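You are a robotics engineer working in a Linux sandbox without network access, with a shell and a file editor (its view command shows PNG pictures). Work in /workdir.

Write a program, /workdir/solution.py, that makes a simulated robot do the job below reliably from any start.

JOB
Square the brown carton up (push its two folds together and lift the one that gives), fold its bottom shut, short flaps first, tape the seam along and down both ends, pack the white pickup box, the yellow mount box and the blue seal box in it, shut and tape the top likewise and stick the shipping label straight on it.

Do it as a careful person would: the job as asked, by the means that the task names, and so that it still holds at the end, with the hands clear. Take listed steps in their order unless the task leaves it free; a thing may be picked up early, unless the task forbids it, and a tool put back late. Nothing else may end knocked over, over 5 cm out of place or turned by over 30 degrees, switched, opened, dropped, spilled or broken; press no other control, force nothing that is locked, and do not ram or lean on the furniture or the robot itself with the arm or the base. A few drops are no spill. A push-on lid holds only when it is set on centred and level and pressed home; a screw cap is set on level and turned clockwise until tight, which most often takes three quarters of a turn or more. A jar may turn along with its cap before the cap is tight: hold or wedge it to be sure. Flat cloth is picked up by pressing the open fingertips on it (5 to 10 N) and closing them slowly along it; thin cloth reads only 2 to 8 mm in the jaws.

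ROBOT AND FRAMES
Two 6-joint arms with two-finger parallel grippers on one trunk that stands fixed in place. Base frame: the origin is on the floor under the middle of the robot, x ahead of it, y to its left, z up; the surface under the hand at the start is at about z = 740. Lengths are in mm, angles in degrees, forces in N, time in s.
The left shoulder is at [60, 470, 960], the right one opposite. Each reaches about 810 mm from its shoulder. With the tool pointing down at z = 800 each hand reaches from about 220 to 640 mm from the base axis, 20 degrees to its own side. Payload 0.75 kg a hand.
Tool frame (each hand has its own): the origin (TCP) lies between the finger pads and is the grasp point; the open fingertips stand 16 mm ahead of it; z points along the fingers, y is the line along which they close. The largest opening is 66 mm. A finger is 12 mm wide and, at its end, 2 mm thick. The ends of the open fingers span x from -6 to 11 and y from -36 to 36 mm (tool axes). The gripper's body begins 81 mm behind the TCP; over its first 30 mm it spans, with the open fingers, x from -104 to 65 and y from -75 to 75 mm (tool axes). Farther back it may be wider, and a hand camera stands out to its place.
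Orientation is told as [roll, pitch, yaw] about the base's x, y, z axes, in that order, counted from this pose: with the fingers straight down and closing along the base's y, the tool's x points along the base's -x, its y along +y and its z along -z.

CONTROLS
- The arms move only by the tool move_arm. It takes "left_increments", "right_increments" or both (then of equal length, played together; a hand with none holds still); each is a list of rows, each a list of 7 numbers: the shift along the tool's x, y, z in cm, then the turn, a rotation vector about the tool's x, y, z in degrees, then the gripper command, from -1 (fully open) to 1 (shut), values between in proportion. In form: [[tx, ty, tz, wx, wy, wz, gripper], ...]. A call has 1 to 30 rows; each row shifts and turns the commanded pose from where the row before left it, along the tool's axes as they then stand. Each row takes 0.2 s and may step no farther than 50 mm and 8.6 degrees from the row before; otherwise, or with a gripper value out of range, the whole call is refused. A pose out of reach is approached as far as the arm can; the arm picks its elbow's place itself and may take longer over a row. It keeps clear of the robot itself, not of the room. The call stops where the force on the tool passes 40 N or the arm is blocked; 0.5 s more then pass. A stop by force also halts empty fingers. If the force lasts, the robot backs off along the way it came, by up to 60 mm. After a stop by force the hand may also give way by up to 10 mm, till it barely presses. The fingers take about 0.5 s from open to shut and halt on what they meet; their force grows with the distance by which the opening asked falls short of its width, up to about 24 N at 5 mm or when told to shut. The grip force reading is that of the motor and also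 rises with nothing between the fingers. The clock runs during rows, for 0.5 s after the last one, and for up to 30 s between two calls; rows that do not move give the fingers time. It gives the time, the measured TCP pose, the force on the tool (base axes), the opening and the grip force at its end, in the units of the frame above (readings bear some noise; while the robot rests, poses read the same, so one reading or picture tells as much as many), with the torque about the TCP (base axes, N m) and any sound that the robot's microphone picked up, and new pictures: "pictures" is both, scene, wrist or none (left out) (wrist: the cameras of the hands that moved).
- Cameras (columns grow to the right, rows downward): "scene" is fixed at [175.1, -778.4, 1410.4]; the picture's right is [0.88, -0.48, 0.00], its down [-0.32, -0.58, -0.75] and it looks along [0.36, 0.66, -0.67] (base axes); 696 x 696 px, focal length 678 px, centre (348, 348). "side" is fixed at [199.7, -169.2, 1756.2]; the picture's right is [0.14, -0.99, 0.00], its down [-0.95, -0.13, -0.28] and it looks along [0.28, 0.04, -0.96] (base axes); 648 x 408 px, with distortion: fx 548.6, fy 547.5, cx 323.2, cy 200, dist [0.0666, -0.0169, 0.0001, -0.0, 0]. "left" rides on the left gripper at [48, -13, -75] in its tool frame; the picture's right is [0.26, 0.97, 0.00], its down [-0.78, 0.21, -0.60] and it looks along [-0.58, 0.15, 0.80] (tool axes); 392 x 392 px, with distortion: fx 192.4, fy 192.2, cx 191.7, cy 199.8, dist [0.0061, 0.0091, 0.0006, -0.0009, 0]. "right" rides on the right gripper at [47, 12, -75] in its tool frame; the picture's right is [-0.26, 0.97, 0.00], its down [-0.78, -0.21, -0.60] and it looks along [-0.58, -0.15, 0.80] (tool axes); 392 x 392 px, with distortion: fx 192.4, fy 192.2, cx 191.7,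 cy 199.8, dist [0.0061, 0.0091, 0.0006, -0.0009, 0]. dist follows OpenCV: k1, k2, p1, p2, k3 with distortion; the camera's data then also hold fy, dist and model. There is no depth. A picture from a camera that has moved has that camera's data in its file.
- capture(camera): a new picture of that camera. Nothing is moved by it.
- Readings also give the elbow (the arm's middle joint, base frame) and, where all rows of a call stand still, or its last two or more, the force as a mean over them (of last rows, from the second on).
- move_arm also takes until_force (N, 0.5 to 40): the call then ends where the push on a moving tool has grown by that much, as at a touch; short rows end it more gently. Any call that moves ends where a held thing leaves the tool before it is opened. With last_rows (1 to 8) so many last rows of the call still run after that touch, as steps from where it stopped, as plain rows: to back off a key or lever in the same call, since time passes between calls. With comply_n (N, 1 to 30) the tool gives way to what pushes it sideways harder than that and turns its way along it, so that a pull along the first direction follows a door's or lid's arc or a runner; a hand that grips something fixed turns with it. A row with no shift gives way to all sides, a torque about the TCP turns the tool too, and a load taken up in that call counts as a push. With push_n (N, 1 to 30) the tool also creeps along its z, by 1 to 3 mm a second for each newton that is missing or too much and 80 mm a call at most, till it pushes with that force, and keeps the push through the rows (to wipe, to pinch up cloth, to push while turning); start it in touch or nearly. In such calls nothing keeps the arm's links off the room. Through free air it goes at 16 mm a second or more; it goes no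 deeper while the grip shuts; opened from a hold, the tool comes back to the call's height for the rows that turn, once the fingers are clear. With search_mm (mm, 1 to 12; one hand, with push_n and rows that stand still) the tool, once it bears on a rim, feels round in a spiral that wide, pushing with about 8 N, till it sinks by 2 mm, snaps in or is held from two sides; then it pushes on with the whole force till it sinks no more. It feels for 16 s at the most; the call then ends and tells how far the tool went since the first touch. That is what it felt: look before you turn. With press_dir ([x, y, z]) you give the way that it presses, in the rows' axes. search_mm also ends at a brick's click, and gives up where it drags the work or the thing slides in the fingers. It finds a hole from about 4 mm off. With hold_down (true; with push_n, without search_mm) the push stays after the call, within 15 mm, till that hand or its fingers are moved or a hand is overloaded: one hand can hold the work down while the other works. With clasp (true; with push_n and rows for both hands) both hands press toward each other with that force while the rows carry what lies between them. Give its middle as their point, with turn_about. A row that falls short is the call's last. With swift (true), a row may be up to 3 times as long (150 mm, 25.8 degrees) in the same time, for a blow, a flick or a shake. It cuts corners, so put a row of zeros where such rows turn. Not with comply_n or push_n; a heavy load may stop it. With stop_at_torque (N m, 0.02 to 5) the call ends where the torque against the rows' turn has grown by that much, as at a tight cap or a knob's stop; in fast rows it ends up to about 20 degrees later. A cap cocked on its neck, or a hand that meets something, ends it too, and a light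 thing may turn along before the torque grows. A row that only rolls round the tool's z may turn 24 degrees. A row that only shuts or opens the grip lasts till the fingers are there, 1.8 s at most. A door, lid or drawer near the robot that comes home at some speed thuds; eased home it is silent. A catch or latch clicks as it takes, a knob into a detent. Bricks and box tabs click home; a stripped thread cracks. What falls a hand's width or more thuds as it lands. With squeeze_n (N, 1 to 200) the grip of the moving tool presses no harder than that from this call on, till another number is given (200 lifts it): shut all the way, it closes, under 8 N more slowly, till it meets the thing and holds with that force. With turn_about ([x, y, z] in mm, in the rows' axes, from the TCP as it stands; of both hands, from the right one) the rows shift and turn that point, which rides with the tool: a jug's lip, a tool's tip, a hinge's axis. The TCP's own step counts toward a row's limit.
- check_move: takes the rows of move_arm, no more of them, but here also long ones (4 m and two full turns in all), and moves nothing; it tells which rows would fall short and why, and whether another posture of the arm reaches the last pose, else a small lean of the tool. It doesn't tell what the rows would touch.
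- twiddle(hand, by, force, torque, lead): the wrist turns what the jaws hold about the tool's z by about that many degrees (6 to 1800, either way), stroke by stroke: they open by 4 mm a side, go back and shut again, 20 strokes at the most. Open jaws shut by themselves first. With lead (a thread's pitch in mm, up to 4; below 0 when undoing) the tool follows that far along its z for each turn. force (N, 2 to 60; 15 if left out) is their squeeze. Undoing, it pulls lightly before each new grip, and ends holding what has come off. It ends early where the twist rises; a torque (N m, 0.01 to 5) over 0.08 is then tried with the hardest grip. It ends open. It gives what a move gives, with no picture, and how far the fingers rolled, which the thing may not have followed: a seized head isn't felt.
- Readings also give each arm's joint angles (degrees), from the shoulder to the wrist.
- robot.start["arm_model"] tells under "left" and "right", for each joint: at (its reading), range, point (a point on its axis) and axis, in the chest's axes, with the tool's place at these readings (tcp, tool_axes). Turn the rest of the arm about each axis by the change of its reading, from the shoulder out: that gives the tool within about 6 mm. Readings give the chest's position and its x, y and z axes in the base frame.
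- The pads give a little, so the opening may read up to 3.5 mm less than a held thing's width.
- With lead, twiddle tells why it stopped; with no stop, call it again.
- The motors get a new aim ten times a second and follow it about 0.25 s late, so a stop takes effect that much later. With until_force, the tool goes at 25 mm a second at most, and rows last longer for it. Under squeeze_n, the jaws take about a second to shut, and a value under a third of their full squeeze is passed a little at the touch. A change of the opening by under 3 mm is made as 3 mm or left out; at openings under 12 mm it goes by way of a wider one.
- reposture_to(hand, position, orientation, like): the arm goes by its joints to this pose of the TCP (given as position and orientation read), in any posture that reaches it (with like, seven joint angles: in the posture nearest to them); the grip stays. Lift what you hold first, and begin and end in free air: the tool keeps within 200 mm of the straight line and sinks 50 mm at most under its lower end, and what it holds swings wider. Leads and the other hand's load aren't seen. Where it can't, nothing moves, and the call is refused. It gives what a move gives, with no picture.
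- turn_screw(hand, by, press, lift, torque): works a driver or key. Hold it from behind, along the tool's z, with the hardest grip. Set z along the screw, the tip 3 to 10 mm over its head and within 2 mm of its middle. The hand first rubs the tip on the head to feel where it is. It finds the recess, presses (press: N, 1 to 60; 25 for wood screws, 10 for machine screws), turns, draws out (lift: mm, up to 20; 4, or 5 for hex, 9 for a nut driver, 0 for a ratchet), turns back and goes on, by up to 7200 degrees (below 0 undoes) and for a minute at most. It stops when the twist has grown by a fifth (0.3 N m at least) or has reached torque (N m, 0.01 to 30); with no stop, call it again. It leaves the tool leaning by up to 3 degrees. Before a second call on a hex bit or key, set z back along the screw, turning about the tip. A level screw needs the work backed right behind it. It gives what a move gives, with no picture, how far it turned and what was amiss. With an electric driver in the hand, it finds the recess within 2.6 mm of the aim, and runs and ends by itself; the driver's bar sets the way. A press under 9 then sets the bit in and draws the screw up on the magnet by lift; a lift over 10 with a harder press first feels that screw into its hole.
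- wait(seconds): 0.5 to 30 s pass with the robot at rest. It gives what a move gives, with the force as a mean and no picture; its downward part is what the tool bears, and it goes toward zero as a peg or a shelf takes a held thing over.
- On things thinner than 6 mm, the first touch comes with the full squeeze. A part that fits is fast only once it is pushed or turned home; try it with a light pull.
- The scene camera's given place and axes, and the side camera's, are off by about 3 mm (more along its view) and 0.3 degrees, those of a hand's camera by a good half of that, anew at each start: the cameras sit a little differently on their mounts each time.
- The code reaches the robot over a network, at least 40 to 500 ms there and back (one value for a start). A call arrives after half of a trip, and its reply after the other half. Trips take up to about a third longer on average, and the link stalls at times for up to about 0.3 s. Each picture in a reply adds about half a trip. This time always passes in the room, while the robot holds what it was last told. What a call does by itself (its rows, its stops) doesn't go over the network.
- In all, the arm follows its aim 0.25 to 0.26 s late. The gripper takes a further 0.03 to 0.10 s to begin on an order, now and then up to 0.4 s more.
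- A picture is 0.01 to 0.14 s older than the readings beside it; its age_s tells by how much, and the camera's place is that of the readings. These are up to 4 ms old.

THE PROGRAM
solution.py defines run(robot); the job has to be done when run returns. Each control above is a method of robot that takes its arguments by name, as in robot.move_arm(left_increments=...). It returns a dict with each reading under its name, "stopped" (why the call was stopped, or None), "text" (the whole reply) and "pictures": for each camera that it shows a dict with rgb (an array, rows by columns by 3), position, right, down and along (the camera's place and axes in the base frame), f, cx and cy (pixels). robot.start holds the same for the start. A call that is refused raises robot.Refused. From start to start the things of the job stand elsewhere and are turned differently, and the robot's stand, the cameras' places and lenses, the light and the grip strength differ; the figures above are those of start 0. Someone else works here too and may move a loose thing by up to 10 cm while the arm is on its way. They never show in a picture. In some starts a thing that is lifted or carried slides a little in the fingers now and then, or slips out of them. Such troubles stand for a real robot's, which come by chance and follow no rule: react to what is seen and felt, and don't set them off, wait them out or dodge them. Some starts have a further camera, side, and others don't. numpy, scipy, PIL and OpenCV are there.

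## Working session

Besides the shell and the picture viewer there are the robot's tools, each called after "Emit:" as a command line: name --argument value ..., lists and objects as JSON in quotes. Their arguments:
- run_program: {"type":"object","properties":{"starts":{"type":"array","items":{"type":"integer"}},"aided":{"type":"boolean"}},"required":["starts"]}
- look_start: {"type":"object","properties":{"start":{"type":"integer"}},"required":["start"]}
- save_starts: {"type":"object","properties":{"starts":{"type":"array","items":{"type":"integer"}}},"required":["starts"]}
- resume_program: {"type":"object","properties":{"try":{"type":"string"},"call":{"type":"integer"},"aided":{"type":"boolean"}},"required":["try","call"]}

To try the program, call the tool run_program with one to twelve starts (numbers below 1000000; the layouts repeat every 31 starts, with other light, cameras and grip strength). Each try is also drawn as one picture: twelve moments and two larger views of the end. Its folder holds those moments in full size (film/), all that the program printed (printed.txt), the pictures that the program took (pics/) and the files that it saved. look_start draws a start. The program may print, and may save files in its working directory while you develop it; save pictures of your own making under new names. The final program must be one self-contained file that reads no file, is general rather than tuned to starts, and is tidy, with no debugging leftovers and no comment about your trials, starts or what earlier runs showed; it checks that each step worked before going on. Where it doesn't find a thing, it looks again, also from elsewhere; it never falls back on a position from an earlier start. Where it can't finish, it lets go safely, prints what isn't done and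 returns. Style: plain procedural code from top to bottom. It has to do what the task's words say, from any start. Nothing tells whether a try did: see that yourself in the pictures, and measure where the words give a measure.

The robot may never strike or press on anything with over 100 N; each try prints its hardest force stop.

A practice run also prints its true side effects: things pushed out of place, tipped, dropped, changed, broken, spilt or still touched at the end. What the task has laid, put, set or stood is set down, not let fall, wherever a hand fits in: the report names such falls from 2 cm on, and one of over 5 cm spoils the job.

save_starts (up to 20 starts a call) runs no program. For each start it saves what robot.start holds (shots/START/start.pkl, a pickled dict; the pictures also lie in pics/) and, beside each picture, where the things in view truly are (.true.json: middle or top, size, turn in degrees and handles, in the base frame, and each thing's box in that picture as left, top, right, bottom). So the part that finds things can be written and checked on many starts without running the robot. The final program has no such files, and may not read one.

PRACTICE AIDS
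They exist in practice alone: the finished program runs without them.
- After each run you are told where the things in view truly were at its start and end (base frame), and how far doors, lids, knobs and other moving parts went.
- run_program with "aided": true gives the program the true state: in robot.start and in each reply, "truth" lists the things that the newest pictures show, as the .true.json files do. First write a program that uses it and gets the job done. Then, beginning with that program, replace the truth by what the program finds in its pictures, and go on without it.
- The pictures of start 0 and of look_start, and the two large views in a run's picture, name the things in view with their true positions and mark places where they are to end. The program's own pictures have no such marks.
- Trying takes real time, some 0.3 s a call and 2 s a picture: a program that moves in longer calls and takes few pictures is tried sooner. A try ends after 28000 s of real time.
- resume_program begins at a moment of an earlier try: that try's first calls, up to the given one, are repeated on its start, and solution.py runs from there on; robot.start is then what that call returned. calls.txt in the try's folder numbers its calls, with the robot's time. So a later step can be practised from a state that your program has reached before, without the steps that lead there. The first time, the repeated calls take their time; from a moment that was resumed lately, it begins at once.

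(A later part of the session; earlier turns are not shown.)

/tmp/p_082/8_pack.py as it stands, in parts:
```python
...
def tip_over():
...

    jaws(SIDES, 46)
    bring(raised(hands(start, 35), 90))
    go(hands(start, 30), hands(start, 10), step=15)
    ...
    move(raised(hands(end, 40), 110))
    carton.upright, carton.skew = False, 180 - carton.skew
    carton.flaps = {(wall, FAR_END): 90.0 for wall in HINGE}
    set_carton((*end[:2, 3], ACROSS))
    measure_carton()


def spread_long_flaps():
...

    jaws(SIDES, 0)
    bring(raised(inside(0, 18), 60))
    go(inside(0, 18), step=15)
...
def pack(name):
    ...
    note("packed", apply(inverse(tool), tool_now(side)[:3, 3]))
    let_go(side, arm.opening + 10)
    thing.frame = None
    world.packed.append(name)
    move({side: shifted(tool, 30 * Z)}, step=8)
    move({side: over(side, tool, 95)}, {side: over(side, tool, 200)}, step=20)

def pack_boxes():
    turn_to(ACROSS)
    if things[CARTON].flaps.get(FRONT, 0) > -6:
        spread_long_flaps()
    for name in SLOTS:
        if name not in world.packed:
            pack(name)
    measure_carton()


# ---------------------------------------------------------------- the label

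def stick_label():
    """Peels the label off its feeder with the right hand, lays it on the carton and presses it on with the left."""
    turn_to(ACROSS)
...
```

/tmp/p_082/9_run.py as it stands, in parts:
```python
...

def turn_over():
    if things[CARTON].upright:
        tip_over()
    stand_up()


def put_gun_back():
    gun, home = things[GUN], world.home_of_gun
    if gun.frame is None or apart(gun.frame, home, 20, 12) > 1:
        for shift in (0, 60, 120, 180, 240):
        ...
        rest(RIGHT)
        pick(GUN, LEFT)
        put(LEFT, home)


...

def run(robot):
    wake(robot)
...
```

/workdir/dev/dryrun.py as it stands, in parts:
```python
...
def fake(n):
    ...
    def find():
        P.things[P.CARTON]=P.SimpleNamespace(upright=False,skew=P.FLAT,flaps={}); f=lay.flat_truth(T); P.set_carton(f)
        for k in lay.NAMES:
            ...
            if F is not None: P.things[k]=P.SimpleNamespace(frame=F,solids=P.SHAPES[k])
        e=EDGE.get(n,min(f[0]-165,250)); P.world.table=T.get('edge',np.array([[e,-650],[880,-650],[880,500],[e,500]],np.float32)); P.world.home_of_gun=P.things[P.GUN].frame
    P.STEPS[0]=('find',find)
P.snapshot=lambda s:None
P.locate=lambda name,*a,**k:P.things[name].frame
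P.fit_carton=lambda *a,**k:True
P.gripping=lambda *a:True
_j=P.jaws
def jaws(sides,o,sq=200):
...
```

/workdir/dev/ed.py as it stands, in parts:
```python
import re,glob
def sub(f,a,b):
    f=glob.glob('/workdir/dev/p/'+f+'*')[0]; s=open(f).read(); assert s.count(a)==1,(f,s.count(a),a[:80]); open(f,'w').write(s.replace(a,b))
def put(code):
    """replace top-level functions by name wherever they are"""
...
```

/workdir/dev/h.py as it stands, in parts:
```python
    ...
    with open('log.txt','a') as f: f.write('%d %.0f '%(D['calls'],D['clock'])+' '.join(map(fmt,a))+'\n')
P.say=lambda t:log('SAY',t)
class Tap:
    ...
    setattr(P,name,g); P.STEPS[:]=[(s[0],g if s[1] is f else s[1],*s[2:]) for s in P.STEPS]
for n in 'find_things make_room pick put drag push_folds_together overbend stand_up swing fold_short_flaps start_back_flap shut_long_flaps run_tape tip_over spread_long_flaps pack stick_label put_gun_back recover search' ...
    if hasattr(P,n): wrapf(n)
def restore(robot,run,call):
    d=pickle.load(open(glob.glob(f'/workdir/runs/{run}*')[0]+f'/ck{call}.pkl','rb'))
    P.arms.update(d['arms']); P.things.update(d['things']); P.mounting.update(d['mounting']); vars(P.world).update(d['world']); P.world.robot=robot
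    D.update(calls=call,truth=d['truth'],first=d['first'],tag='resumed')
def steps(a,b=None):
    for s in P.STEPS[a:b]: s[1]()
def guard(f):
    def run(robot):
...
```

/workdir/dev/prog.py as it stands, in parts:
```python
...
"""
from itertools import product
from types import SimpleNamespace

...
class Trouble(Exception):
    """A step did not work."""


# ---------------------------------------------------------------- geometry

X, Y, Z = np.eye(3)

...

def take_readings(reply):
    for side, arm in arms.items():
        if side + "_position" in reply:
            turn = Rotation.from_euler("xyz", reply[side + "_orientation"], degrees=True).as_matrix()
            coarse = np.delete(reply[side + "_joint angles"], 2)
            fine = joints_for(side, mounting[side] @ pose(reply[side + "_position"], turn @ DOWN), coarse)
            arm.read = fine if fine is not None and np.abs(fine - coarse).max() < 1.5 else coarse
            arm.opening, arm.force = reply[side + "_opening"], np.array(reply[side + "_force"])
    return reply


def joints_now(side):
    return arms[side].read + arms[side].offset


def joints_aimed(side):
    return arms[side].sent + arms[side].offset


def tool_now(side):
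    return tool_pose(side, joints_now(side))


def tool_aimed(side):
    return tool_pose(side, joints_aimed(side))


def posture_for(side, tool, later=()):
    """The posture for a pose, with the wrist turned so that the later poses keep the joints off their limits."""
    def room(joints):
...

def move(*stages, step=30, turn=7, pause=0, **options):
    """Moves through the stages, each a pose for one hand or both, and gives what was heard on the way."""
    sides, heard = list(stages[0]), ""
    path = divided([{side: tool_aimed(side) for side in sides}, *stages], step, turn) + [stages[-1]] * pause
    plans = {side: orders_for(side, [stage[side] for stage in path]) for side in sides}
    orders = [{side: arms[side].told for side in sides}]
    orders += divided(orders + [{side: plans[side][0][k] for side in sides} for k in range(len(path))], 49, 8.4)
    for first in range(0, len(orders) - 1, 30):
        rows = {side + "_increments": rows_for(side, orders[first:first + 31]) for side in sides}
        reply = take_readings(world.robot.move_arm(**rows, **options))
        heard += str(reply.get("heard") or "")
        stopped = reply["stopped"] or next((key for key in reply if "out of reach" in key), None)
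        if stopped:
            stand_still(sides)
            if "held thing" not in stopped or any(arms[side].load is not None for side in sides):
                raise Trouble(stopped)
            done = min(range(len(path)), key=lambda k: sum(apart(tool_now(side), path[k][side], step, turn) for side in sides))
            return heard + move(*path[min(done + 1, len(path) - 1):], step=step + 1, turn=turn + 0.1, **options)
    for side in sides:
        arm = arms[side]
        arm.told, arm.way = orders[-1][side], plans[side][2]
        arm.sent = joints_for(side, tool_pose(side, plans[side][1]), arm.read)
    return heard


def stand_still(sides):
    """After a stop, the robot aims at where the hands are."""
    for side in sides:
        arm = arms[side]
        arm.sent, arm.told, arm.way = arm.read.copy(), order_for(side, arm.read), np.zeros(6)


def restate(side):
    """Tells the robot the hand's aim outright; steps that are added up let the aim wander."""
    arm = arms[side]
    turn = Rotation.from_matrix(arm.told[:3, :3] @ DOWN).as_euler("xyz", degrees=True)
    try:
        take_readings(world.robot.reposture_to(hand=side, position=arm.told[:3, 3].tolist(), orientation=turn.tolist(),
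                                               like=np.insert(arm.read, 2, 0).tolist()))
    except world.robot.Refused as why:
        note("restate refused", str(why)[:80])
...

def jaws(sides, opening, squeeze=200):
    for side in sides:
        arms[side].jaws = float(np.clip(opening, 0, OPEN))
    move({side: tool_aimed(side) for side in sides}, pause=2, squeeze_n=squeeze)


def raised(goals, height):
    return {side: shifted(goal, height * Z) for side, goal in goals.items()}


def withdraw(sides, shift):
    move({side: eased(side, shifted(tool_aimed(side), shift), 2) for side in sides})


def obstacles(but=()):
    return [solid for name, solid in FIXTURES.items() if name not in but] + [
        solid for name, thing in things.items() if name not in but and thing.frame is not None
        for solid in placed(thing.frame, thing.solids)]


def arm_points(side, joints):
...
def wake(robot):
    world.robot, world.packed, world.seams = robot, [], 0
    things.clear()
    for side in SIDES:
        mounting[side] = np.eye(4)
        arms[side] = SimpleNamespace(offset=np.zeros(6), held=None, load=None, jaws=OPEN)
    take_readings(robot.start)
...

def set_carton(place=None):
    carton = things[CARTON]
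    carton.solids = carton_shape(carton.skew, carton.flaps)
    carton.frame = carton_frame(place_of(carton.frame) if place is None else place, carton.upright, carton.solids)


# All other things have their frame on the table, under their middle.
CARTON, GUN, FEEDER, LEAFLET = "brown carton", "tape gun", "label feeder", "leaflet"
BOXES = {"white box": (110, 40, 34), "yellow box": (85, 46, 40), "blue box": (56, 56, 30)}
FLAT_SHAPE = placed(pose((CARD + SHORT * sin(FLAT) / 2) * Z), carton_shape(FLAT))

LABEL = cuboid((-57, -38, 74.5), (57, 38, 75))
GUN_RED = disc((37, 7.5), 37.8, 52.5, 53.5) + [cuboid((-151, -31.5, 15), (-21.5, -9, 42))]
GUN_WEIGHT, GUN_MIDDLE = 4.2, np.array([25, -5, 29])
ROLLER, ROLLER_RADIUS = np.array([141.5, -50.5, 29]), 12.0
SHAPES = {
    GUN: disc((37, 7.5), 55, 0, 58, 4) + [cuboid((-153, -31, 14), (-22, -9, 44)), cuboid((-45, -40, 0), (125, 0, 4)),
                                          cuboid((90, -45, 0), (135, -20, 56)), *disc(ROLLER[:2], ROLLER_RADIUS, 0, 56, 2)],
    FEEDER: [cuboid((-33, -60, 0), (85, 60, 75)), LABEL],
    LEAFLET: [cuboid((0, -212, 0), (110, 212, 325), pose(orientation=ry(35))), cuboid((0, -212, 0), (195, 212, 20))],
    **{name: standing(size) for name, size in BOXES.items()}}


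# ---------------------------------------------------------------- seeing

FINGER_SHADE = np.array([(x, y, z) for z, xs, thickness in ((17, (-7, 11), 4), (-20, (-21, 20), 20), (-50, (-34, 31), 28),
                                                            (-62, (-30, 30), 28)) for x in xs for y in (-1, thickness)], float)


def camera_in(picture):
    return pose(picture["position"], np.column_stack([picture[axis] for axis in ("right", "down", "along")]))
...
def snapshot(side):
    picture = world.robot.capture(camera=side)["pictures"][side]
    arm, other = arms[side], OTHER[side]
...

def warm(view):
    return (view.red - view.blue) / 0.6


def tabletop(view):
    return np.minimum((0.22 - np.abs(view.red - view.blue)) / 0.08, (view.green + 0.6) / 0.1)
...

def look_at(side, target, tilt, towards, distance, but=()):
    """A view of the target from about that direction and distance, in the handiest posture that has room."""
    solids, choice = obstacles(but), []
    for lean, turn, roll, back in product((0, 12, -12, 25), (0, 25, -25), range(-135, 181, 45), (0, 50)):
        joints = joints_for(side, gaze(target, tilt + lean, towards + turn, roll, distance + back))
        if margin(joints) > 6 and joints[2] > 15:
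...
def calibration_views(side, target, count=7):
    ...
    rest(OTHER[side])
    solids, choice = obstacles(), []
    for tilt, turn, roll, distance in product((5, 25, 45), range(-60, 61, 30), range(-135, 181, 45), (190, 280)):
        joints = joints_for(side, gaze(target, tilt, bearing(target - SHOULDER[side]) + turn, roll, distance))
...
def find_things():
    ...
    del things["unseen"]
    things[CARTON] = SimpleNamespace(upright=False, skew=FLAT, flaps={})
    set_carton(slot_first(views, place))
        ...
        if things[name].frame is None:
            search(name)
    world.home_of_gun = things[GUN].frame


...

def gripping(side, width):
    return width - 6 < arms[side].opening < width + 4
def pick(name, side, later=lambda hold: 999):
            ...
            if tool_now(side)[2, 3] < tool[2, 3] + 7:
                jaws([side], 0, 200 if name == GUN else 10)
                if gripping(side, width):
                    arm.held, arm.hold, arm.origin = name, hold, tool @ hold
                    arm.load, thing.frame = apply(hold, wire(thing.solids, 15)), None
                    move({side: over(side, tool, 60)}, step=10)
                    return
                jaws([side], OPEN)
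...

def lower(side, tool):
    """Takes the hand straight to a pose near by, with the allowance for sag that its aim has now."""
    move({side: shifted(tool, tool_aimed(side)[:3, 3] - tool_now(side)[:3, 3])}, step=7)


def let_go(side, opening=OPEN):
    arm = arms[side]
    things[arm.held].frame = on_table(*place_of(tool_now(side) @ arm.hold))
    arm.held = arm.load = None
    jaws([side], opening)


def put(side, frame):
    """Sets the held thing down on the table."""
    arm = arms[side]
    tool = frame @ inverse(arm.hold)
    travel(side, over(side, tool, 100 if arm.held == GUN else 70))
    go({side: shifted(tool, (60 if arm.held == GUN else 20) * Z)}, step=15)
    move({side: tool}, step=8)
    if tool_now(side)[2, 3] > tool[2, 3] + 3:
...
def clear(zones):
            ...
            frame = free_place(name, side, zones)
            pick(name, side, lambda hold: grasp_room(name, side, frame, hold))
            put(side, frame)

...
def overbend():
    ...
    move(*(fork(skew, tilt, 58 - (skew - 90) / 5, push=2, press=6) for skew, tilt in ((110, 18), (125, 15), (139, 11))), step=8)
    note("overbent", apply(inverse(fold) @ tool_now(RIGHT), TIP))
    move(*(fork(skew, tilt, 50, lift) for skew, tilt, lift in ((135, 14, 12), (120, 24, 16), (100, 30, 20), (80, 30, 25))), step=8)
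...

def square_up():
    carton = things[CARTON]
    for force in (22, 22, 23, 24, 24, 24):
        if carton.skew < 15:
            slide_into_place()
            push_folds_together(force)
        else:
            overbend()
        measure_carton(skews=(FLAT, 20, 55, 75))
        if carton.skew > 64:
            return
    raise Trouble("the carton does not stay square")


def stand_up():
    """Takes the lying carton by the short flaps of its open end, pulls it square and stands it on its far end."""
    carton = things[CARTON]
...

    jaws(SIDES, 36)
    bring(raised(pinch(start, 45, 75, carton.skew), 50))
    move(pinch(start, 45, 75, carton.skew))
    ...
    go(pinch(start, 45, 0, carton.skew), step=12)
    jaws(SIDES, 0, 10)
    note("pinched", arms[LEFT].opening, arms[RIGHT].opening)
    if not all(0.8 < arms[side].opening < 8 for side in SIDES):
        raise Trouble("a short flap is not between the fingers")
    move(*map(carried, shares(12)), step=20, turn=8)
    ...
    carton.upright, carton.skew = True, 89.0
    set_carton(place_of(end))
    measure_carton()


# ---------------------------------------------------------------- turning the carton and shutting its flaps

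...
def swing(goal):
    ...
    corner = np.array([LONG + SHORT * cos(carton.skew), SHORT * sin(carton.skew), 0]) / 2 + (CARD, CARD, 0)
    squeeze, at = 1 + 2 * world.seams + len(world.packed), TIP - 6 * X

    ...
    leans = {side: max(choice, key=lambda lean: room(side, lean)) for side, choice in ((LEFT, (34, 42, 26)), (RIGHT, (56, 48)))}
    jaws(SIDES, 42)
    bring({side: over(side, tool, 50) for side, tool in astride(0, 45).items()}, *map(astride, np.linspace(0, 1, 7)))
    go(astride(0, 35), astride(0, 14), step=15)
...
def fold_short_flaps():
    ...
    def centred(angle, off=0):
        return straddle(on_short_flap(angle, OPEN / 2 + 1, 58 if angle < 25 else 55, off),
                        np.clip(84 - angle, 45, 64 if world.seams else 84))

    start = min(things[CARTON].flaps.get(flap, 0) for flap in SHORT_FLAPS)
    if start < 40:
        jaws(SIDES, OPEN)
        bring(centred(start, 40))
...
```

```bash
cd /workdir/dev; cat > /tmp/e.py <<'E'
from ed import *
sub('0_','''    """A step did not work."""
''','''    """A step did not work."""


class Dropped(Trouble):
    """A thing slipped out of the fingers."""
''')
sub('0_','from itertools import product\n','import re\nfrom contextlib import suppress\nfrom itertools import product\n')
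put('''
def take_readings(reply):
    for side, arm in arms.items():
        if side + "_position" in reply:
            turn = Rotation.from_euler("xyz", reply[side + "_orientation"], degrees=True).as_matrix()
            coarse = np.delete(reply[side + "_joint angles"], 2)
            fine = joints_for(side, mounting[side] @ pose(reply[side + "_position"], turn @ DOWN), coarse)
            arm.read = fine if fine is not None and np.abs(fine - coarse).max() < 1.5 else coarse
            arm.opening = reply[side + "_opening"]
    return reply


def ask(control, **arguments):
    try:
        return take_readings(getattr(world.robot, control)(**arguments))
    except world.robot.Refused as why:
        raise Trouble(str(why)) from None


def check_grips():
    """Fingers that have shut on nothing have lost what they held; it lies about where the hand is."""
    for side, arm in arms.items():
        if arm.opening < arm.least:
            name = arm.held
            if name:
                things[name].frame = on_table(*place_of(tool_now(side) @ arm.hold))
            arm.held, arm.load, arm.least = None, None, -1
            raise Dropped(f"the {name or 'flap'} slipped out of the {side} hand")
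''')
put('''
def move(*stages, step=30, turn=7, pause=0, **options):
    """Moves through the stages, each a pose for one hand or both, and gives what was heard on the way."""
    sides, heard, done, shortfalls = list(stages[0]), "", 0, 0
    path = divided([{side: tool_aimed(side) for side in sides}, *stages], step, turn) + [stages[-1]] * pause
    plans = {side: orders_for(side, [stage[side] for stage in path]) for side in sides}
    orders = [{side: arms[side].told for side in sides}]
    orders += divided(orders + [{side: plans[side][0][k] for side in sides} for k in range(len(path))], 49, 8.4)
    while done < len(orders) - 1:
        part = orders[done:done + 31]
        reply = ask("move_arm", **{side + "_increments": rows_for(side, part) for side in sides}, **options)
        heard += str(reply.get("heard") or "")
        short = [int(re.search(r"\\d+", text)[0]) for key, text in reply.items() if "out of reach" in key]
        shortfalls += bool(short)
        if reply["stopped"] or shortfalls > 4:
            stand_still(sides)
            check_grips()
            # Card that only lay between open fingers also counts as a held thing when it leaves them.
            if "held thing" not in (reply["stopped"] or ""):
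                raise Trouble(reply["stopped"] or "a hand cannot follow its way")
            rest_of_path = path[min(nearest(path, tool_now) + 1, len(path) - 1):]
            return heard + move(*rest_of_path, step=step + 1, turn=turn + 0.1, **options)
        if short:
            done += min(short) + nearest(part[min(short):], lambda side: order_for(side, arms[side].read))
            done = min(done + 1, len(orders) - 1)
            note("short", short, done, len(orders))
            for side in sides:
                restate(side, [order[side] for order in orders[:done + 1]])
        else:
            done += len(part) - 1
    for side in sides:
        arm = arms[side]
        arm.told, arm.way = orders[-1][side], plans[side][2]
        arm.sent = joints_for(side, tool_pose(side, plans[side][1]), arm.read)
    check_grips()
    return heard


def nearest(stages, pose_of):
    return int(np.argmin([sum(apart(pose_of(side), stage[side], 10, 3) for side in stage) for stage in stages]))
''')
put('''
def restate(side, orders=None):
    """Tells the robot the hand's aim outright: the last of the orders, in the posture that they lead to.

    Steps that are added up let the aim wander, and can lose their way where the wrist is straight.
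    """
    arm = arms[side]
    joints = arm.sent
    for order in orders or [arm.told]:
        joints = joints_for(side, eased(side, mounting[side] @ order, 1), joints)
    turn = Rotation.from_matrix(order[:3, :3] @ DOWN).as_euler("xyz", degrees=True)
    try:
        ask("reposture_to", hand=side, position=order[:3, 3].tolist(), orientation=turn.tolist(),
            like=np.insert(joints, 2, 0).tolist())
    except Trouble as why:
        note("restate refused", str(why)[:80])
        ask("wait", seconds=0.5)
''')
put('''
def jaws(sides, opening, squeeze=200):
    for side in sides:
        arms[side].jaws, arms[side].least = float(np.clip(opening, 0, OPEN)), -1
    move({side: tool_aimed(side) for side in sides}, pause=2, squeeze_n=squeeze)


def grip(sides, width, squeeze=200):
    """Shuts the fingers, and tells whether they hold something about that wide."""
    jaws(sides, 0, squeeze)
    held = all(0.72 * width < arms[side].opening + 1.5 < width + 6 for side in sides)
    for side in sides if held else ():
        arms[side].least = max(arms[side].opening - 8, 0.8)
    return held
''')
sub('1_0','world.robot, world.packed, world.seams = robot, [], 0','world.robot, world.packed, world.home_of_gun, world.label = robot, [], None, "on its feeder"')
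sub('1_0','held=None, load=None, jaws=OPEN)','held=None, load=None, jaws=OPEN, least=-1)')

# shapes
put('''
def set_carton(place=None):
    carton = things[CARTON]
    carton.solids = carton_shape(carton.skew, carton.flaps)
    carton.frame = carton_frame(place_of(carton.frame) if place is None else place, carton.upright, carton.solids)


def carton_state(**changes):
    carton = things[CARTON]
    now = {"place": place_of(carton.frame), "upright": carton.upright, "skew": carton.skew, "flaps": dict(carton.flaps)}
    return SimpleNamespace(**{**now, **changes})


def solids_of(state):
    solids = carton_shape(state.skew, state.flaps)
    return placed(carton_frame(state.place, state.upright, solids), solids)


def foresee(*changes):
    """Notes the states in which the next action may leave the carton, besides the one that it is in."""
    things[CARTON].others = [carton_state(**change) for change in ({}, *changes)]


def foresee_flaps(*bends):
    foresee(*({"flaps": {**things[CARTON].flaps, **flaps}} for flaps in bends))


def is_shut(end):
    return things[CARTON].flaps.get(("front", end), 0) > 75
''')
# vision
put('''
def gaze(target, tilt, towards, roll, distance, high=15):
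    """The tool pose that has the target this high over the fingers, in the part of the picture that they leave free."""
    return leaning(target, tilt, towards, roll, at=np.array([high, 0, distance]))
''')
sub('2_','picture = world.robot.capture(camera=side)["pictures"][side]','picture = ask("capture", camera=side)["pictures"][side]')
sub('3_','def look_at(side, target, tilt, towards, distance, but=()):','def look_at(side, target, tilt, towards, distance, high=15):')
sub('3_','''    solids, choice = obstacles(but), []
    for lean''','''    solids, choice = obstacles(), []
    for lean''')
sub('3_','roll, distance + back))','roll, distance + back, high))')
sub('3_','SimpleNamespace(upright=False, skew=FLAT, flaps={})','SimpleNamespace(upright=False, skew=FLAT, flaps={}, others=[])')
sub('3_','''            search(name)
    world.home_of_gun = things[GUN].frame
''','''            search(name)
''')
sub('3_','''    things.clear()
    things["unseen"]''','''    things.clear()
    for side, arm in arms.items():
        arm.offset, arm.mount, mounting[side] = np.zeros(6), arm.lens, np.eye(4)
    things["unseen"]''')
# handling
drop('gripping')
sub('4_','''                jaws([side], 0, 200 if name == GUN else 10)
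                if gripping(side, width):
''','''                if grip([side], width, 200 if name == GUN else 10):
''')
sub('4_','''                    move({side: over(side, tool, 60)}, step=10)
''','''                    if name == GUN and world.home_of_gun is None:
                        world.home_of_gun = arm.origin
                    move({side: over(side, tool, 60)}, step=10)
''')
put('''
def lower(side, tool):
    """Takes the hand straight to a pose near by, with the allowance for sag that its aim has now."""
    move({side: shifted(tool, tool_aimed(side)[:3, 3] - tool_now(side)[:3, 3])}, step=7)


def carry(name, side, use, later=lambda hold: 999):
    """Takes a thing up, unless it is in the hand, and uses it; where it slips out, takes it up again."""
    for tries_left in (2, 1, 0):
        try:
            if arms[side].held is None:
                pick(name, side, later)
            return use()
        except Dropped as why:
            if not tries_left:
                raise
            say(f"Taking it up again: {why}.")
            withdraw([side], 50 * Z)
''')
sub('4_','''            pick(name, side, lambda hold: grasp_room(name, side, frame, hold))
            put(side, frame)''','''            carry(name, side, lambda: put(side, frame), lambda hold: grasp_room(name, side, frame, hold))''')
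# erect
put('''
def carton_views():
    carton, views = things[CARTON], []
    middle = carton.frame[:3, 3]
    for side in sorted(SIDES, key=lambda side: -np.abs(joints_aimed(side) - REST).max()):
        tilt = 15 if carton.skew < 15 else 45
        views.append(look_at(side, middle, tilt, bearing(middle - SHOULDER[side]), 290, -10))
        rest(side)
    return views


def overlap(views, state):
    """The share of the carton's picture in that state, and of the brown round it, that is both."""
    both = either = 0
    for view in views:
        shape = paint(view, camera_of(view), corners(solids_of(state)))
        seen = (cv2.dilate(shape, np.ones((41, 41), np.uint8)) > 0) & (view.hidden == 0)
        card, shape = brown(view)[seen] > 0.3, shape[seen] > 0
        both, either = both + (card & shape).sum(), either + (card | shape).sum()
    return both / max(either, 3000)


def moved(state, shift):
    return SimpleNamespace(**{**vars(state), "place": state.place + shift})
''')
put('''
def fit_carton(views, state):
    """Fits the carton's place, its skew and its bent flaps to the views, from a state on. Gives the merit and the new state."""
    bent = [flap for flap, angle in state.flaps.items() if angle < 75]

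    def fitted(values):
        flaps = {**state.flaps, **dict(zip(bent, values[4:]))}
        return SimpleNamespace(place=values[:3], upright=state.upright, skew=values[3], flaps=flaps)

    values, support, _ = fit_shape(views, brown, lambda values: solids_of(fitted(values)),
                                   [*state.place, state.skew, *map(state.flaps.get, bent)],
                                   np.array([15, 15, 5, 3 if state.upright else 8] + [6] * len(bent)))
    note("fit", values, support, overlap(views, fitted(values)))
    return overlap(views, fitted(values)) + support / 4, fitted(values)
''')
put('''
def measure_carton(in_doubt=False):
    """Finds the carton anew with both hands' cameras, in the state that it should be in, or else in another one."""
    carton, views = things[CARTON], carton_views()
    states = [carton_state(), *carton.others]

    def best(starts):
        return max((fit_carton(views, start) for start in starts), key=lambda result: result[0])

    def sought(state):
        shifts = product(range(-90, 91, 30), range(-90, 91, 30), range(-40, 41, 20))
        return max((moved(state, shift) for shift in shifts), key=lambda start: overlap(views[:2], start))

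    merit, state = best(states if in_doubt else states[:1])
    if merit < 1:
        merit, state = best([*states, *map(sought, states)])
    if merit < 0.95:
        views += second_survey()
        merit, state = best([state, *states, *map(sought, states)])
    note(CARTON, [*state.place, state.skew, *(a for a in state.flaps.values() if a < 75)], merit)
    if merit < 0.9:
        raise Trouble("the carton is not as expected")
    carton.upright, carton.skew, carton.flaps, carton.others = state.upright, max(state.skew, FLAT), state.flaps, []
    set_carton(state.place)
''')
put('''
def square_up():
    carton = things[CARTON]
    for force in (22, 22, 23, 24, 24, 24):
        if carton.skew > 64:
            return
        if carton.skew < 15:
            slide_into_place()
        foresee(*({"skew": skew} for skew in (FLAT, 20, 55, 75)))
        if carton.skew < 15:
            push_folds_together(force)
        else:
            overbend()
        measure_carton(in_doubt=True)
    raise Trouble("the carton does not stay square")
''')
sub('5_','''    carton = things[CARTON]
    start = carton.frame
    end = carton_frame''','''    carton = things[CARTON]
    if carton.upright:
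        return
    square_up()
    start = carton.frame
    end = carton_frame''')
sub('5_','''    jaws(SIDES, 36)
''','''    foresee({"upright": True, "skew": 89.0, "place": place_of(end)})
    jaws(SIDES, 36)
''')
sub('5_','''    jaws(SIDES, 0, 10)
    note("pinched", arms[LEFT].opening, arms[RIGHT].opening)
    if not all(0.8 < arms[side].opening < 8 for side in SIDES):
''','''    if not grip(SIDES, CARD, 10):
''')
sub('5_','''    set_carton(place_of(end))
    measure_carton()
''','''    set_carton(place_of(end))
    measure_carton()
    if not carton.upright:
        raise Trouble("the carton does not stand")
''')
# flaps
sub('6_','1 + 2 * world.seams + len(world.packed)','1 + 2 * (is_shut(OPEN_END) + is_shut(FAR_END)) + len(world.packed)')
sub('6_','64 if world.seams else 84','64 if is_shut(FAR_END) else 84')
sub('6_','''    jaws(SIDES, 42)
''','''    foresee({"place": goal})
    jaws(SIDES, 42)
''')
sub('6_','''    start = min(things[CARTON].flaps.get(flap, 0) for flap in SHORT_FLAPS)
    if start < 40:
        jaws(SIDES, OPEN)
''','''    for _ in range(3):
        start = min(things[CARTON].flaps.get(flap, 0) for flap in SHORT_FLAPS)
        if start > 35:
            return
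        turn_to(ACROSS)
        foresee_flaps(*(dict(zip(SHORT_FLAPS, angles)) for angles in product((start, 52.0), repeat=2)))
        jaws(SIDES, OPEN)
''')
sub('6_','''        bend(dict.fromkeys(SHORT_FLAPS, 52.0))
        measure_carton()
''','''        bend(dict.fromkeys(SHORT_FLAPS, 52.0))
        measure_carton()
    raise Trouble("the short flaps do not stay bent")
''')
sub('6_','''    wide = -23 + FLAP * sin(min(things[CARTON].flaps.get(BACK, 0), 0))
''','''    turn_to(ACROSS)
    wide = -23 + FLAP * sin(min(things[CARTON].flaps.get(BACK, 0), 0))
    foresee_flaps({BACK: 15.0}, {**dict.fromkeys(SHORT_FLAPS, 85.0), BACK: 32.0})
''')
sub('6_','''    bend({**dict.fromkeys(SHORT_FLAPS, 85.0), BACK: 32.0})
    measure_carton()
''','''    bend({**dict.fromkeys(SHORT_FLAPS, 85.0), BACK: 32.0})
    measure_carton()
    if things[CARTON].flaps.get(BACK, 0) < 26:
        raise Trouble("the back flap does not stay bent")
''')
sub('6_','''    jaws([LEFT], 0, 15)
    if not 0.8 < arms[LEFT].opening < 8:
''','''    if not grip([LEFT], CARD, 15):
''')
sub('6_','''    rest(RIGHT)
    if pinched:
''','''    rest(RIGHT)
    foresee({"place": np.array([*world.spot, SLANTED])})
    if pinched:
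''')
sub('6_','''    seam = seam_frame()

    def back_flap''','''    seam = seam_frame()
    foresee_flaps({BACK: 45.0}, {BACK: 45.0, FRONT: 20.0}, {BACK: 45.0, FRONT: 45.0})

    def back_flap''')
sub('6_','''    note("held", apply(inverse(seam) @ tool_now(RIGHT), TIP_EDGE))
''','''    note("held", apply(inverse(seam) @ tool_now(RIGHT), TIP_EDGE))


def hold_shut_carton():
    turn_to(SLANTED)
    foresee_flaps({BACK: 45.0, FRONT: 45.0})
    seam = seam_frame()
    jaws([RIGHT], OPEN)
    travel(RIGHT, fork_at(seam, (55, 0, 60)))
    go({RIGHT: fork_at(seam, (55, 0, 20))})
    move({RIGHT: pushing(RIGHT, fork_at(seam, (55, 0, CARD)), -14 * Z)}, step=8)
''')
E
PYTHONPATH=. python3 /tmp/e.py; cat > p/7_tape.py <<'E'


# ---------------------------------------------------------------- taping

END = LONG / 2 + CARD  # from the carton's middle to the outside of an end wall


def gun_at(seam, point, lean):
    """The gun with its roller at this point of the seam's frame, and its handle leading by `lean`."""
    orientation = np.column_stack([-Z, -X, Y]) @ rz(lean)
    return seam @ pose(point - orientation @ ROLLER, orientation)


def run_tape():
    """Rolls the gun up the near end, along the seam and down the far end, and cuts the tape off there."""
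    seam, arm, lag = seam_frame(), arms[LEFT], np.zeros(3)
    on_wall, on_top = (0, 1, 1), (1, 1, 0)

    def aim(point, lean, force=(0, 0, 0)):
        tool = gun_at(seam, point + lag, lean) @ inverse(arm.hold)
        return pushing(LEFT, tool, seam[:3, :3] @ force, apply(arm.hold, ROLLER))

    def roll(point, lean=0, force=(0, 0, 0), free=(1, 1, 1), until=None, step=10):
        """Steers the roller to the point; what it falls short in the free directions is added to the next aims."""
        for _ in range(5):
            sound = move({LEFT: aim(point, lean, force)}, step=step, turn=4)
            reached = apply(inverse(seam) @ tool_now(LEFT) @ arm.hold, ROLLER)
            lag[:] += 0.8 * np.clip(point - reached, -15, 15) * free
            note("roller", point, reached, lag, sound)
            if until is None or until(*reached):
                return reached
        raise Trouble("the roller does not follow the carton")

    def approach():
        """The gun droops between the pads; pushing its roller against the front wall sets it to a known slant."""
        arm.hold, lag[:] = gun_hold(33), 0
        travel(LEFT, aim((-50, 185, -30), 0))
        roll((-50, 175, -45), until=lambda x, y, z: abs(z + 45) < 5)
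        roll((-50, 107, -45), until=lambda x, y, z: y < 109, step=6)
        roll((-110, 125, -45))
        roll((-160, 115, -40))
        roll((-160, 0, -30), step=15)
        roll((-140, 0, -52), until=lambda x, y, z: abs(y) < 3 and abs(z + 52) < 5, step=15)

    carry(GUN, LEFT, approach)
    near = roll((-END - ROLLER_RADIUS, 0, -52), 0, 6 * X, on_wall)[0]
    roll((near, 0, -30), 0, 5.5 * X, on_wall)
    roll((near, 0, -8), 0, 5 * X, on_wall, lambda x, y, z: z > -14)
    roll((near, 0, 16), 0, 1.5 * X, on_wall, lambda x, y, z: z > 12 or x > near + 12, step=6)
    roll((near + 24, 0, 18), free=on_top, until=lambda x, y, z: x > near + 18, step=6)
    lag[2] = 0
    top = roll((near + 30, 0, 15.5), 0, X - 12 * Z, on_top, lambda x, y, z: x > near + 22)[2]
    withdraw([RIGHT], 50 * Z)
    withdraw([RIGHT], seam[:3, :3] @ (-90, -110, 30))
    # A gun that leans far under a hard push prises the fingers apart, and lays no tape.
    for x, lean in ((-30, 6), (30, 12), (88, 16)):
        roll((x, 0, top), lean, 2 * X - 12 * Z, (0.5, 0.5, 0))
    move({RIGHT: fork_at(seam, (-65, -10, 50), 20, 40)})
    go({RIGHT: fork_at(seam, (-65, -10, 20), 20, 40)})
    move({RIGHT: pushing(RIGHT, fork_at(seam, (-65, -10, CARD), 20, 40), -18 * Z)}, step=8)
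    roll((92, 0, top), 30, -5 * Z, on_top)
    roll((98, 0, top), 60, -4 * Z, on_top)
    far = END + ROLLER_RADIUS
    roll((far - 14, 0, top), 62, X - 5 * Z, on_top, lambda x, y, z: x > far - 20)
    roll((far + 2, 0, top - 12), 65, X, until=lambda x, y, z: x > far - 4 and z < top - 6, step=6)
    lag[0] = 0
    far = roll((far, 0, -6), 65, -6 * X - 2 * Z, on_wall, lambda x, y, z: z < 0, step=6)[0]
    roll((far, 0, -28), 65, -7 * X, on_wall)
    roll((far, 0, -52), 65, -7 * X, on_wall, lambda x, y, z: z < -48)
    roll((far, 0, -52), 35, -5 * X, on_wall)
    roll((far + 35, 0, -52), 35)
    roll((far + 60, 0, top + 30), 35, step=20)
    withdraw([RIGHT], 70 * Z)
    arm.hold = gun_hold()


def tape_is_whole():
    """Looks at the seam from both ends and from above; the tape is redder than the card beside it."""
    turn_to(ACROSS)
    seam = seam_frame()
    path = [((x, 0, CARD), Z) for x in range(-100, 101, 10)]
    path += [((end * END, 0, -z), end * X) for end in (-1, 1) for z in (12, 20, 28, 36)]
    points, normals = (np.array(part, float) for part in zip(*path))
    redder = np.full(len(points), np.nan)
    for side in SIDES:
        end = -SIGN[side]
        for x, tilt in ((END, 50), (END / 2, 10)):
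            view = look_at(side, apply(seam, end * x * X), tilt, bearing(-end * seam[:3, 0]), 170, 0)
            camera = camera_of(view)
            pixels = project(view, camera, apply(seam, points + np.multiply.outer((-8, 8, -50, 50), Y)[:, None]))[0]
            sight = apply(inverse(seam), camera[:3, 3]) - points
            seen = (sight * normals).sum(1) > 0.25 * np.linalg.norm(sight, axis=1)
            seen &= ~sample(view.hidden, pixels, 0, 1).any(0)
            tint = sample(view.red - view.blue, pixels)
            redder = np.fmax(redder, np.where(seen, tint[:2].min(0) - tint[2:].mean(0), np.nan))
        rest(side)
    note("tape", " ".join(f"{100 * value:.0f}" for value in redder))
    return (redder < 0.15).sum() < 2


def shut_and_tape():
    for _ in range(3):
        if not is_shut(OPEN_END):
            if things[CARTON].flaps.get(BACK, 0) < 26:
                fold_short_flaps()
                start_back_flap()
            shut_long_flaps()
        elif tape_is_whole():
            return
        else:
            hold_shut_carton()
        run_tape()
        bend(dict.fromkeys(SHORT_FLAPS, 90.0))
        stand = arms[LEFT].origin
        carry(GUN, LEFT, lambda: put(LEFT, stand))
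        measure_carton()
    if not is_shut(OPEN_END):
        raise Trouble("no tape holds the flaps")
    if not tape_is_whole():
        say("The tape seems to have a gap.")
E
```

```text
(no output)
```

```bash
cd /workdir/dev; cat > /tmp/e.py <<'E'
from ed import *
sub('8_','''    jaws(SIDES, 46)
    bring(raised(hands(start, 35), 90))''','''    lying = {"upright": False, "skew": 180 - carton.skew, "flaps": {(wall, FAR_END): 90.0 for wall in HINGE}}
    foresee({**lying, "place": np.array([*end[:2, 3], ACROSS])})
    jaws(SIDES, 46)
    bring(raised(hands(start, 35), 90))''')
sub('8_','''    carton.upright, carton.skew = False, 180 - carton.skew
    carton.flaps = {(wall, FAR_END): 90.0 for wall in HINGE}
    set_carton((*end[:2, 3], ACROSS))
    measure_carton()
''','''    vars(carton).update(lying)
    set_carton((*end[:2, 3], ACROSS))
    measure_carton()
    if carton.upright:
        raise Trouble("the carton did not go over")
''')
sub('8_','''    jaws(SIDES, 0)
    bring(raised(inside(0, 18), 60))''','''    foresee_flaps({FRONT: -16.0, BACK: -16.0})
    jaws(SIDES, 0)
    bring(raised(inside(0, 18), 60))''')
sub('8_','''    let_go(side, arm.opening + 10)
    thing.frame = None
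    world.packed.append(name)
''','''    if not near({side: tool}, 45):
        raise Trouble(f"the {name} does not go into the carton")
    let_go(side, arm.opening + 10)
''')
put('''
def pack_boxes():
    for name in SLOTS:
        if name not in world.packed:
            if not (np.abs(apply(inverse(seam_frame()), things[name].frame[:3, 3])[:2]) < (LONG / 2, SHORT / 2)).all():
                turn_to(ACROSS)
                if max(things[CARTON].flaps.get(flap, 0) for flap in (FRONT, BACK)) > -4 and not world.packed:
                    spread_long_flaps()
                pack(name)
            things[name].frame = None
            world.packed.append(name)
    look_at(RIGHT, things[CARTON].frame[:3, 3], 0, 0, 200, 0)
    measure_carton()
''')
s=open('p/8_pack.py').read(); s=s[:s.index('def stick_label')]+'''def carton_top():
    return seam_frame() @ pose(CARD * Z)


def label_pinch(frame, x, z, tilt, aside):
    """The right hand's pads at x and z of a label's frame, pointing along it, but tilted down and turned aside."""
    return {RIGHT: frame @ aimed(np.array([x, 0, z]), (cos(tilt), 0, -sin(tilt)), Z, PAD) @ turned(ry(aside), PAD)}


def dab(x, z, press=0):
    return {LEFT: pushing(LEFT, carton_top() @ leaning(np.array([x, 0, z]), 20, 225, -45), -press * Z)}


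def peel_label():
    """Takes the label by the end that stands out of its feeder, and pulls it off."""
    turn_to(ACROSS)
    rest(LEFT)
    inspect(FEEDER, RIGHT)
    feeder = things[FEEDER].frame @ pose(75 * Z)

    def merit(tilt, aside):
        stages = [label_pinch(feeder, -72, z, tilt, aside) for z in (12, 90)]
        stages += [label_pinch(carton_top(), -49, z, 35, aside) for z in (25, 90)]
        return min(room_for(stages), 14) - tilt / 10 - abs(aside) / 10

    def holding(x, z):
        return label_pinch(feeder, x, z, tilt, world.aside)

    jaws([RIGHT], 33)
    tilt, world.aside = max(product(range(30, 52, 4), range(-60, 61, 15)), key=lambda way: merit(*way))
    note("label way", tilt, world.aside, merit(tilt, world.aside))
    travel(RIGHT, holding(-78, 30)[RIGHT])
    go(holding(-72, 12), step=10)
    go(holding(-49, 0), step=8)
    jaws([RIGHT], 0)
    move(holding(-55, 12), holding(-72, 35), holding(-72, 90), step=6)
    note("peeled")
    left_behind = locate(FEEDER, [snapshot(RIGHT)], (feeder[:2, 3] - 150, feeder[:2, 3] + 150))
    if left_behind is not None and apart(left_behind, things[FEEDER].frame, 12, 8) < 1:
        raise Trouble("the label stays on its feeder")
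    arms[RIGHT].load = wire([cuboid((-35, -60, 16), (42, 0, 110), turned(ry(-world.aside), PAD))], 20)
    world.label = "in the hand"


def lay_label():
    """Lowers the label's free end on the carton, where the left hand holds it while the right one lets go."""
    def holding(x, z):
        return label_pinch(carton_top(), x, z, 35, world.aside)

    travel(RIGHT, holding(-60, 125)[RIGHT])
    arms[RIGHT].load = None
    go(holding(-19, 90), step=15)
    for x, z in ((-19, 70), (-30, 52), (-42, 30), (-49, 8)):
        go(holding(x, z), step=6)
    jaws([LEFT], 43)
    travel(LEFT, dab(40, 50)[LEFT])
    go(dab(40, 12))
    move(dab(40, 0, 6), step=5)
    world.label = "laid"
    jaws([RIGHT], 8)
    move(holding(-62, 10), holding(-85, 18), step=5)
    move(holding(-170, 100), step=20)
    note("laid")
    move(dab(40, 25))


def label_on_top():
    """The label's x, y and yaw on the carton's top, or None."""
    top = carton_top()
    view = look_at(LEFT, top[:3, 3], 5, bearing(top[:3, 3] - SHOULDER[LEFT]), 150)
    evidence, points = from_above([view], white, top[2, 3], (top[:2, 3] - 130, top[:2, 3] + 130), 2)
    place, merit = best_place(evidence, points, LOOKS[FEEDER][2], 80, range(-90, 90))
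    place = place_of(inverse(top) @ on_table(*place))
    note("label", place, merit)
    return place if merit > 0.4 else None


def stick_label():
    if world.label == "on its feeder":
        peel_label()
    if world.label == "in the hand":
        lay_label()
    else:
        jaws([LEFT], 43)
        travel(LEFT, dab(0, 50)[LEFT])
    for x in (0, -25, -48):
        go(dab(x, 15))
        move(dab(x, 0, 6), step=5)
        move(dab(x, 20))
    move(dab(60, 100))
    rest(RIGHT)
    jaws([LEFT], OPEN)
    place = label_on_top()
    if place is None:
        world.label = "on its feeder"
        raise Trouble("the label is not on the carton")
    if abs(wrap(place[2], 180)) > 8:
        say("The label is not straight.")
'''
open('p/8_pack.py','w').write(s)
put('''
def obstacles(but=()):
    known = [solid for name, thing in things.items() if name not in but and thing.frame is not None
             for solid in placed(thing.frame, thing.solids)]
    return known + world.doubtful + [solid for name, solid in FIXTURES.items() if name not in but]
''')
sub('1_0','''    world.robot, world.packed, world.home_of_gun, world.label = robot, [], None, "on its feeder"
''','''    vars(world).update(robot=robot, packed=[], doubtful=[], home_of_gun=None, label="on its feeder")
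''')
sub('5_','''    carton.upright, carton.skew, carton.flaps, carton.others = state.upright, max(state.skew, FLAT), state.flaps, []
''','''    carton.upright, carton.skew, carton.flaps = state.upright, max(state.skew, FLAT), state.flaps
    carton.others, world.doubtful = [], []
''')
put('''
def turn_over():
    if is_shut(OPEN_END):
        tip_over()
    stand_up()
''')
sub('9_','''    if gun.frame is None or apart(gun.frame, home, 20, 12) > 1:''','''    if apart(gun.frame, home, 20, 12) > 1:''')
sub('9_','''        pick(GUN, LEFT)
        put(LEFT, home)
''','''        carry(GUN, LEFT, lambda: put(LEFT, home))
''')
s=open('p/9_run.py').read(); s=s[:s.index('def run(')]+'''def free_hands():
    """Takes the push off both hands, lets go of card, backs them off and puts back what they hold."""
    if CARTON in things:
        world.doubtful = [solid for state in things[CARTON].others for solid in solids_of(state)]
    for side, arm in arms.items():
        with suppress(Trouble):
            move({side: tool_now(side)}, step=10)
            if arm.held is None and arm.opening > arm.jaws + 1.5:
                jaws([side], arm.opening + 30)
    for side, arm in arms.items():
        for shift in (40 * (Z if arm.held else -tool_aimed(side)[:3, 2]), 60 * Z, 60 * Z, 60 * Z):
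            if clearance(side, [joints_now(side)], obstacles()) < 25:
                with suppress(Trouble):
                    withdraw([side], shift)
    for side in sorted(SIDES, key=lambda side: arms[side].held is not None):
        arm = arms[side]
        if arm.held:
            arm.hold = gun_hold() if arm.held == GUN else arm.hold
            put(side, arm.origin)
        rest(side)


def accomplish(what, step):
    """Does a step; where it goes wrong, frees the hands, sees what has become of the carton and goes on from there."""
    for attempt in range(4):
        try:
            if attempt:
                free_hands()
                if CARTON in things:
                    measure_carton(in_doubt=True)
            step()
            return True
        except Trouble as why:
            say(f"Could not {what}: {why}.")
    return False


def run(robot):
    wake(robot)
    for number, (what, step) in enumerate(STEPS):
        if not accomplish(what, step):
            with suppress(Trouble):
                free_hands()
            say("Not done: " + ", ".join(what for what, _ in STEPS[number:]) + ".")
            return
    say("The carton is packed, taped and labelled.")
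'''
open('p/9_run.py','w').write(s)
E
PYTHONPATH=. python3 /tmp/e.py; python3 - <<'E'
s=open('/workdir/dev/dryrun.py').read()
s=s.replace("skew=P.FLAT,flaps={})","skew=P.FLAT,flaps={},others=[])").replace("; P.world.home_of_gun=P.things[P.GUN].frame","")
s=s.replace("P.fit_carton=lambda *a,**k:True\nP.gripping=lambda *a:True\n","""P.fit_carton=lambda views,state:(2,state)
def grip(sides,w,sq=200): P.jaws(sides,0,sq); return True
P.grip=grip
def whole():
    P.turn_to(P.ACROSS); seam=P.seam_frame()
    for side in P.SIDES:
        end=-P.SIGN[side]
        for x,tilt in ((P.END,50),(P.END/2,10)): P.look_at(side,P.apply(seam,end*x*P.X),tilt,P.bearing(-end*seam[:3,0]),170,0)
        P.rest(side)
    return True
P.tape_is_whole=whole
def lab():
    top=P.carton_top(); P.look_at('left',top[:3,3],5,P.bearing(top[:3,3]-P.SHOULDER['left']),150); return (0,0,0)
P.label_on_top=lab
""").replace("P.locate=lambda name,*a,**k:P.things[name].frame","P.locate=lambda name,*a,**k:None if name==P.FEEDER and P.arms['right'].jaws==0 else P.things[name].frame")
open('/workdir/dev/dryrun.py','w').write(s)
s=open('/workdir/dev/h.py').read()
s=s.replace("for s in P.STEPS[a:b]: s[1]()","for s in P.STEPS[a:b]:\n        if not P.accomplish(*s): log('GAVE UP',s[0]); return")
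s=s.replace("put_gun_back recover search","put_gun_back free_hands search tape_is_whole hold_shut_carton peel_label lay_label")
s=s.replace("vars(P.world).update(d['world']); P.world.robot=robot","vars(P.world).update(doubtful=[],label='on its feeder'); vars(P.world).update(d['world']); P.world.robot=robot\n    for a in P.arms.values(): vars(a).setdefault('least',-1)\n    if P.CARTON in P.things: vars(P.things[P.CARTON]).setdefault('others',[])")
s=s.replace("P.say=lambda t:log('SAY',t)","""def _say(t):
    tb=sys.exc_info()[2]; log('SAY',t,str([(x.name,x.lineno) for x in traceback.extract_tb(tb) if x.name!='g'][1:]) if tb else '')
    if tb: scene('trouble')
P.say=_say""")
open('/workdir/dev/h.py','w').write(s)
E
./build.sh x; ./dall
```

```text
unused ['run', 'standing', 'warm']
long [507, 688, 728, 806, 823, 1013, 1287, 1424, 1464, 1466, 1571, 1577, 1611]
ok:
0 FAIL pack the boxes [('pack_boxes', 1971), ('look_at', 968)] the right hand finds no place to look from 328 [413.  29.] [ 520. -142.  -75.] [428. -75. -90.] 0
1 FAIL pack the boxes [('pack_boxes', 1971), ('look_at', 968)] the right hand finds no place to look from 250 [378.   3.] [ 459. -174.  -70.] [405. -90. -90.] 25
4 FAIL pack the boxes [('pack_boxes', 1971), ('look_at', 968)] the right hand finds no place to look from 250 [378.   3.] [ 448. -114. -112.] [405.   0. -90.] 0
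5 FAIL pack the boxes [('pack_boxes', 1971), ('look_at', 968)] the right hand finds no place to look from 250 [378.   3.] [ 460. -150.  -90.] [405. -90. -90.] 25
7 FAIL pack the boxes [('pack_boxes', 1971), ('look_at', 968)] the right hand finds no place to look from 283 [378.   3.] [460.   0. -90.] [405.  15. -90.] 25
8 FAIL pack the boxes [('pack_boxes', 1971), ('look_at', 968)] the right hand finds no place to look from 328 [413.  29.] [456. -37. -80.] [ 428. -105.  -90.] 0
```

```bash
cd /workdir/dev; cat > /tmp/e.py <<'E'
from ed import *
sub('8_','''    look_at(RIGHT, things[CARTON].frame[:3, 3], 0, 0, 200, 0)
''','')
sub('8_','''    move({side: over(side, tool, 95)}, {side: over(side, tool, 200)}, step=20)
''','''    move({side: over(side, tool, 95)}, {side: over(side, tool, 200)}, step=20)
    snapshot(side)
''')
sub('2_','''def warm(view):
    return (view.red - view.blue) / 0.6


''','')
E
PYTHONPATH=. python3 /tmp/e.py; ./build.sh; ./dall; cat > /tmp/f.py <<'E'
import glob,sys,pickle,numpy as np,copy,time
sys.path.insert(0,'/workdir/dev'); import prog as P
np.set_printoptions(precision=0,suppress=True)
out=[]; P.note=lambda *a:out.append(a)
for run in sys.argv[1:]:
    d=pickle.load(open(f'/workdir/runs/{run}/data.pkl','rb')); P.arms.update(d['arms']); P.mounting.update(d['mounting'])
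    calls=[int(l.split()[0]) for l in open(f'/workdir/runs/{run}/log.txt') if l.split()[2:4]==['brown','carton']]; line=[]
    for c in calls:
        vs=[P.develop(v) for v in d['views'] if c-9<=v.call<=c and v.carton is not None][-2:]
        if len(vs)<2: continue
        P.things[P.CARTON]=vs[0].carton; st=P.carton_state(); m,s=P.fit_carton(vs,st)
        w=P.fit_carton(vs,P.carton_state(upright=not st.upright,skew=88))[0]; sh=P.fit_carton(vs,P.moved(st,(40,40,0)))[0]
        line.append('%.0f/%.0f/%.0f/%.0f'%(100*out[-3][3],100*m,100*w,100*sh))
    print(run[9:],*line)
E
python3 /tmp/f.py 082_start24 082_start21 082_start10 082_start16
```

```text
ok: 0 1 4 5 7 8 9 10 11 12 15 16 20 21 22 23 24 25 26 28 30
24 99/123/40/72 99/123/44/72 93/116/63/82 93/115/79/83 94/114/69/88 95/117/66/86 94/113/91/81 94/115/97/114 92/112/103/86 94/111/99/111 95/111/95/87 94/110/112/109 91/106/90/96 91/110/85/109 90/106/79/64 90/107/79/75 93/109/81/75 91/111/74/111 80/101/72/101
21 99/124/41/124 99/124/33/80 100/124/39/124 99/124/45/104 99/124/40/97 99/124/39/122 95/119/61/111 95/116/79/116 95/114/70/101 95/117/72/110 59/63/60/111 59/63/60/111 95/115/96/107 95/116/106/117 94/113/102/112 96/114/72/102 96/117/90/117 95/111/87/111
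10 99/124/48/124 99/124/41/103 99/124/35/124 98/122/58/92 94/113/80/112 94/116/69/116 93/115/69/62 92/110/88/90 93/113/88/100 92/114/103/115 94/114/97/114 95/112/98/112 95/110/111/111 91/109/92/103 90/109/83/67 90/106/72/61 92/109/82/81 94/110/75/86 93/114/77/113
16 99/124/51/76 99/124/49/124 99/124/44/124 99/123/42/123 99/124/41/123 99/123/40/121 97/120/55/120 93/114/81/114 95/116/72/84 95/118/72/78 93/113/92/107 93/112/87/112 95/117/107/116 94/115/99/115 96/113/83/96 95/114/113/92 92/111/83/110 91/112/82/75 90/108/75/57 92/109/79/86 94/114/82/103 93/113/93/113
```

```bash
cd /workdir/dev; cat > /tmp/e.py <<'E'
from ed import *
sub('5_','''        return max((fit_carton(views, start) for start in starts), key=lambda result: result[0])
''','''        results = [fit_carton(views, start) for start in starts]
        return max(results, key=lambda result: result[0] + 0.03 * (result[1].upright == carton.upright))
''')
sub('5_','if merit < 1:','if merit < 1.04:')
sub('5_','if merit < 0.95:','if merit < 0.96:')
sub('5_','''    note("fit", values, support, overlap(views, fitted(values)))
''','')
E
PYTHONPATH=. python3 /tmp/e.py; ./build.sh
cat > ../solution.py <<'E'
import sys; sys.path.insert(0,'/workdir/dev')
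from h import *
@guard
def run(robot):
    D['scene']={P.CARTON,'held','packed','peeled','laid','overbent','back flap','tape'}
    restore(robot,'082_start10',399)
    P.run_tape(); P.bend(dict.fromkeys(P.SHORT_FLAPS, 90.0)); P.put(P.LEFT,P.arms[P.LEFT].origin); P.measure_carton()
    log(P.tape_is_whole())
    P.hold_shut_carton(); P.run_tape(); P.put(P.LEFT,P.arms[P.LEFT].origin); P.measure_carton()
    log(P.tape_is_whole())
E
```

```text
(no output)
```

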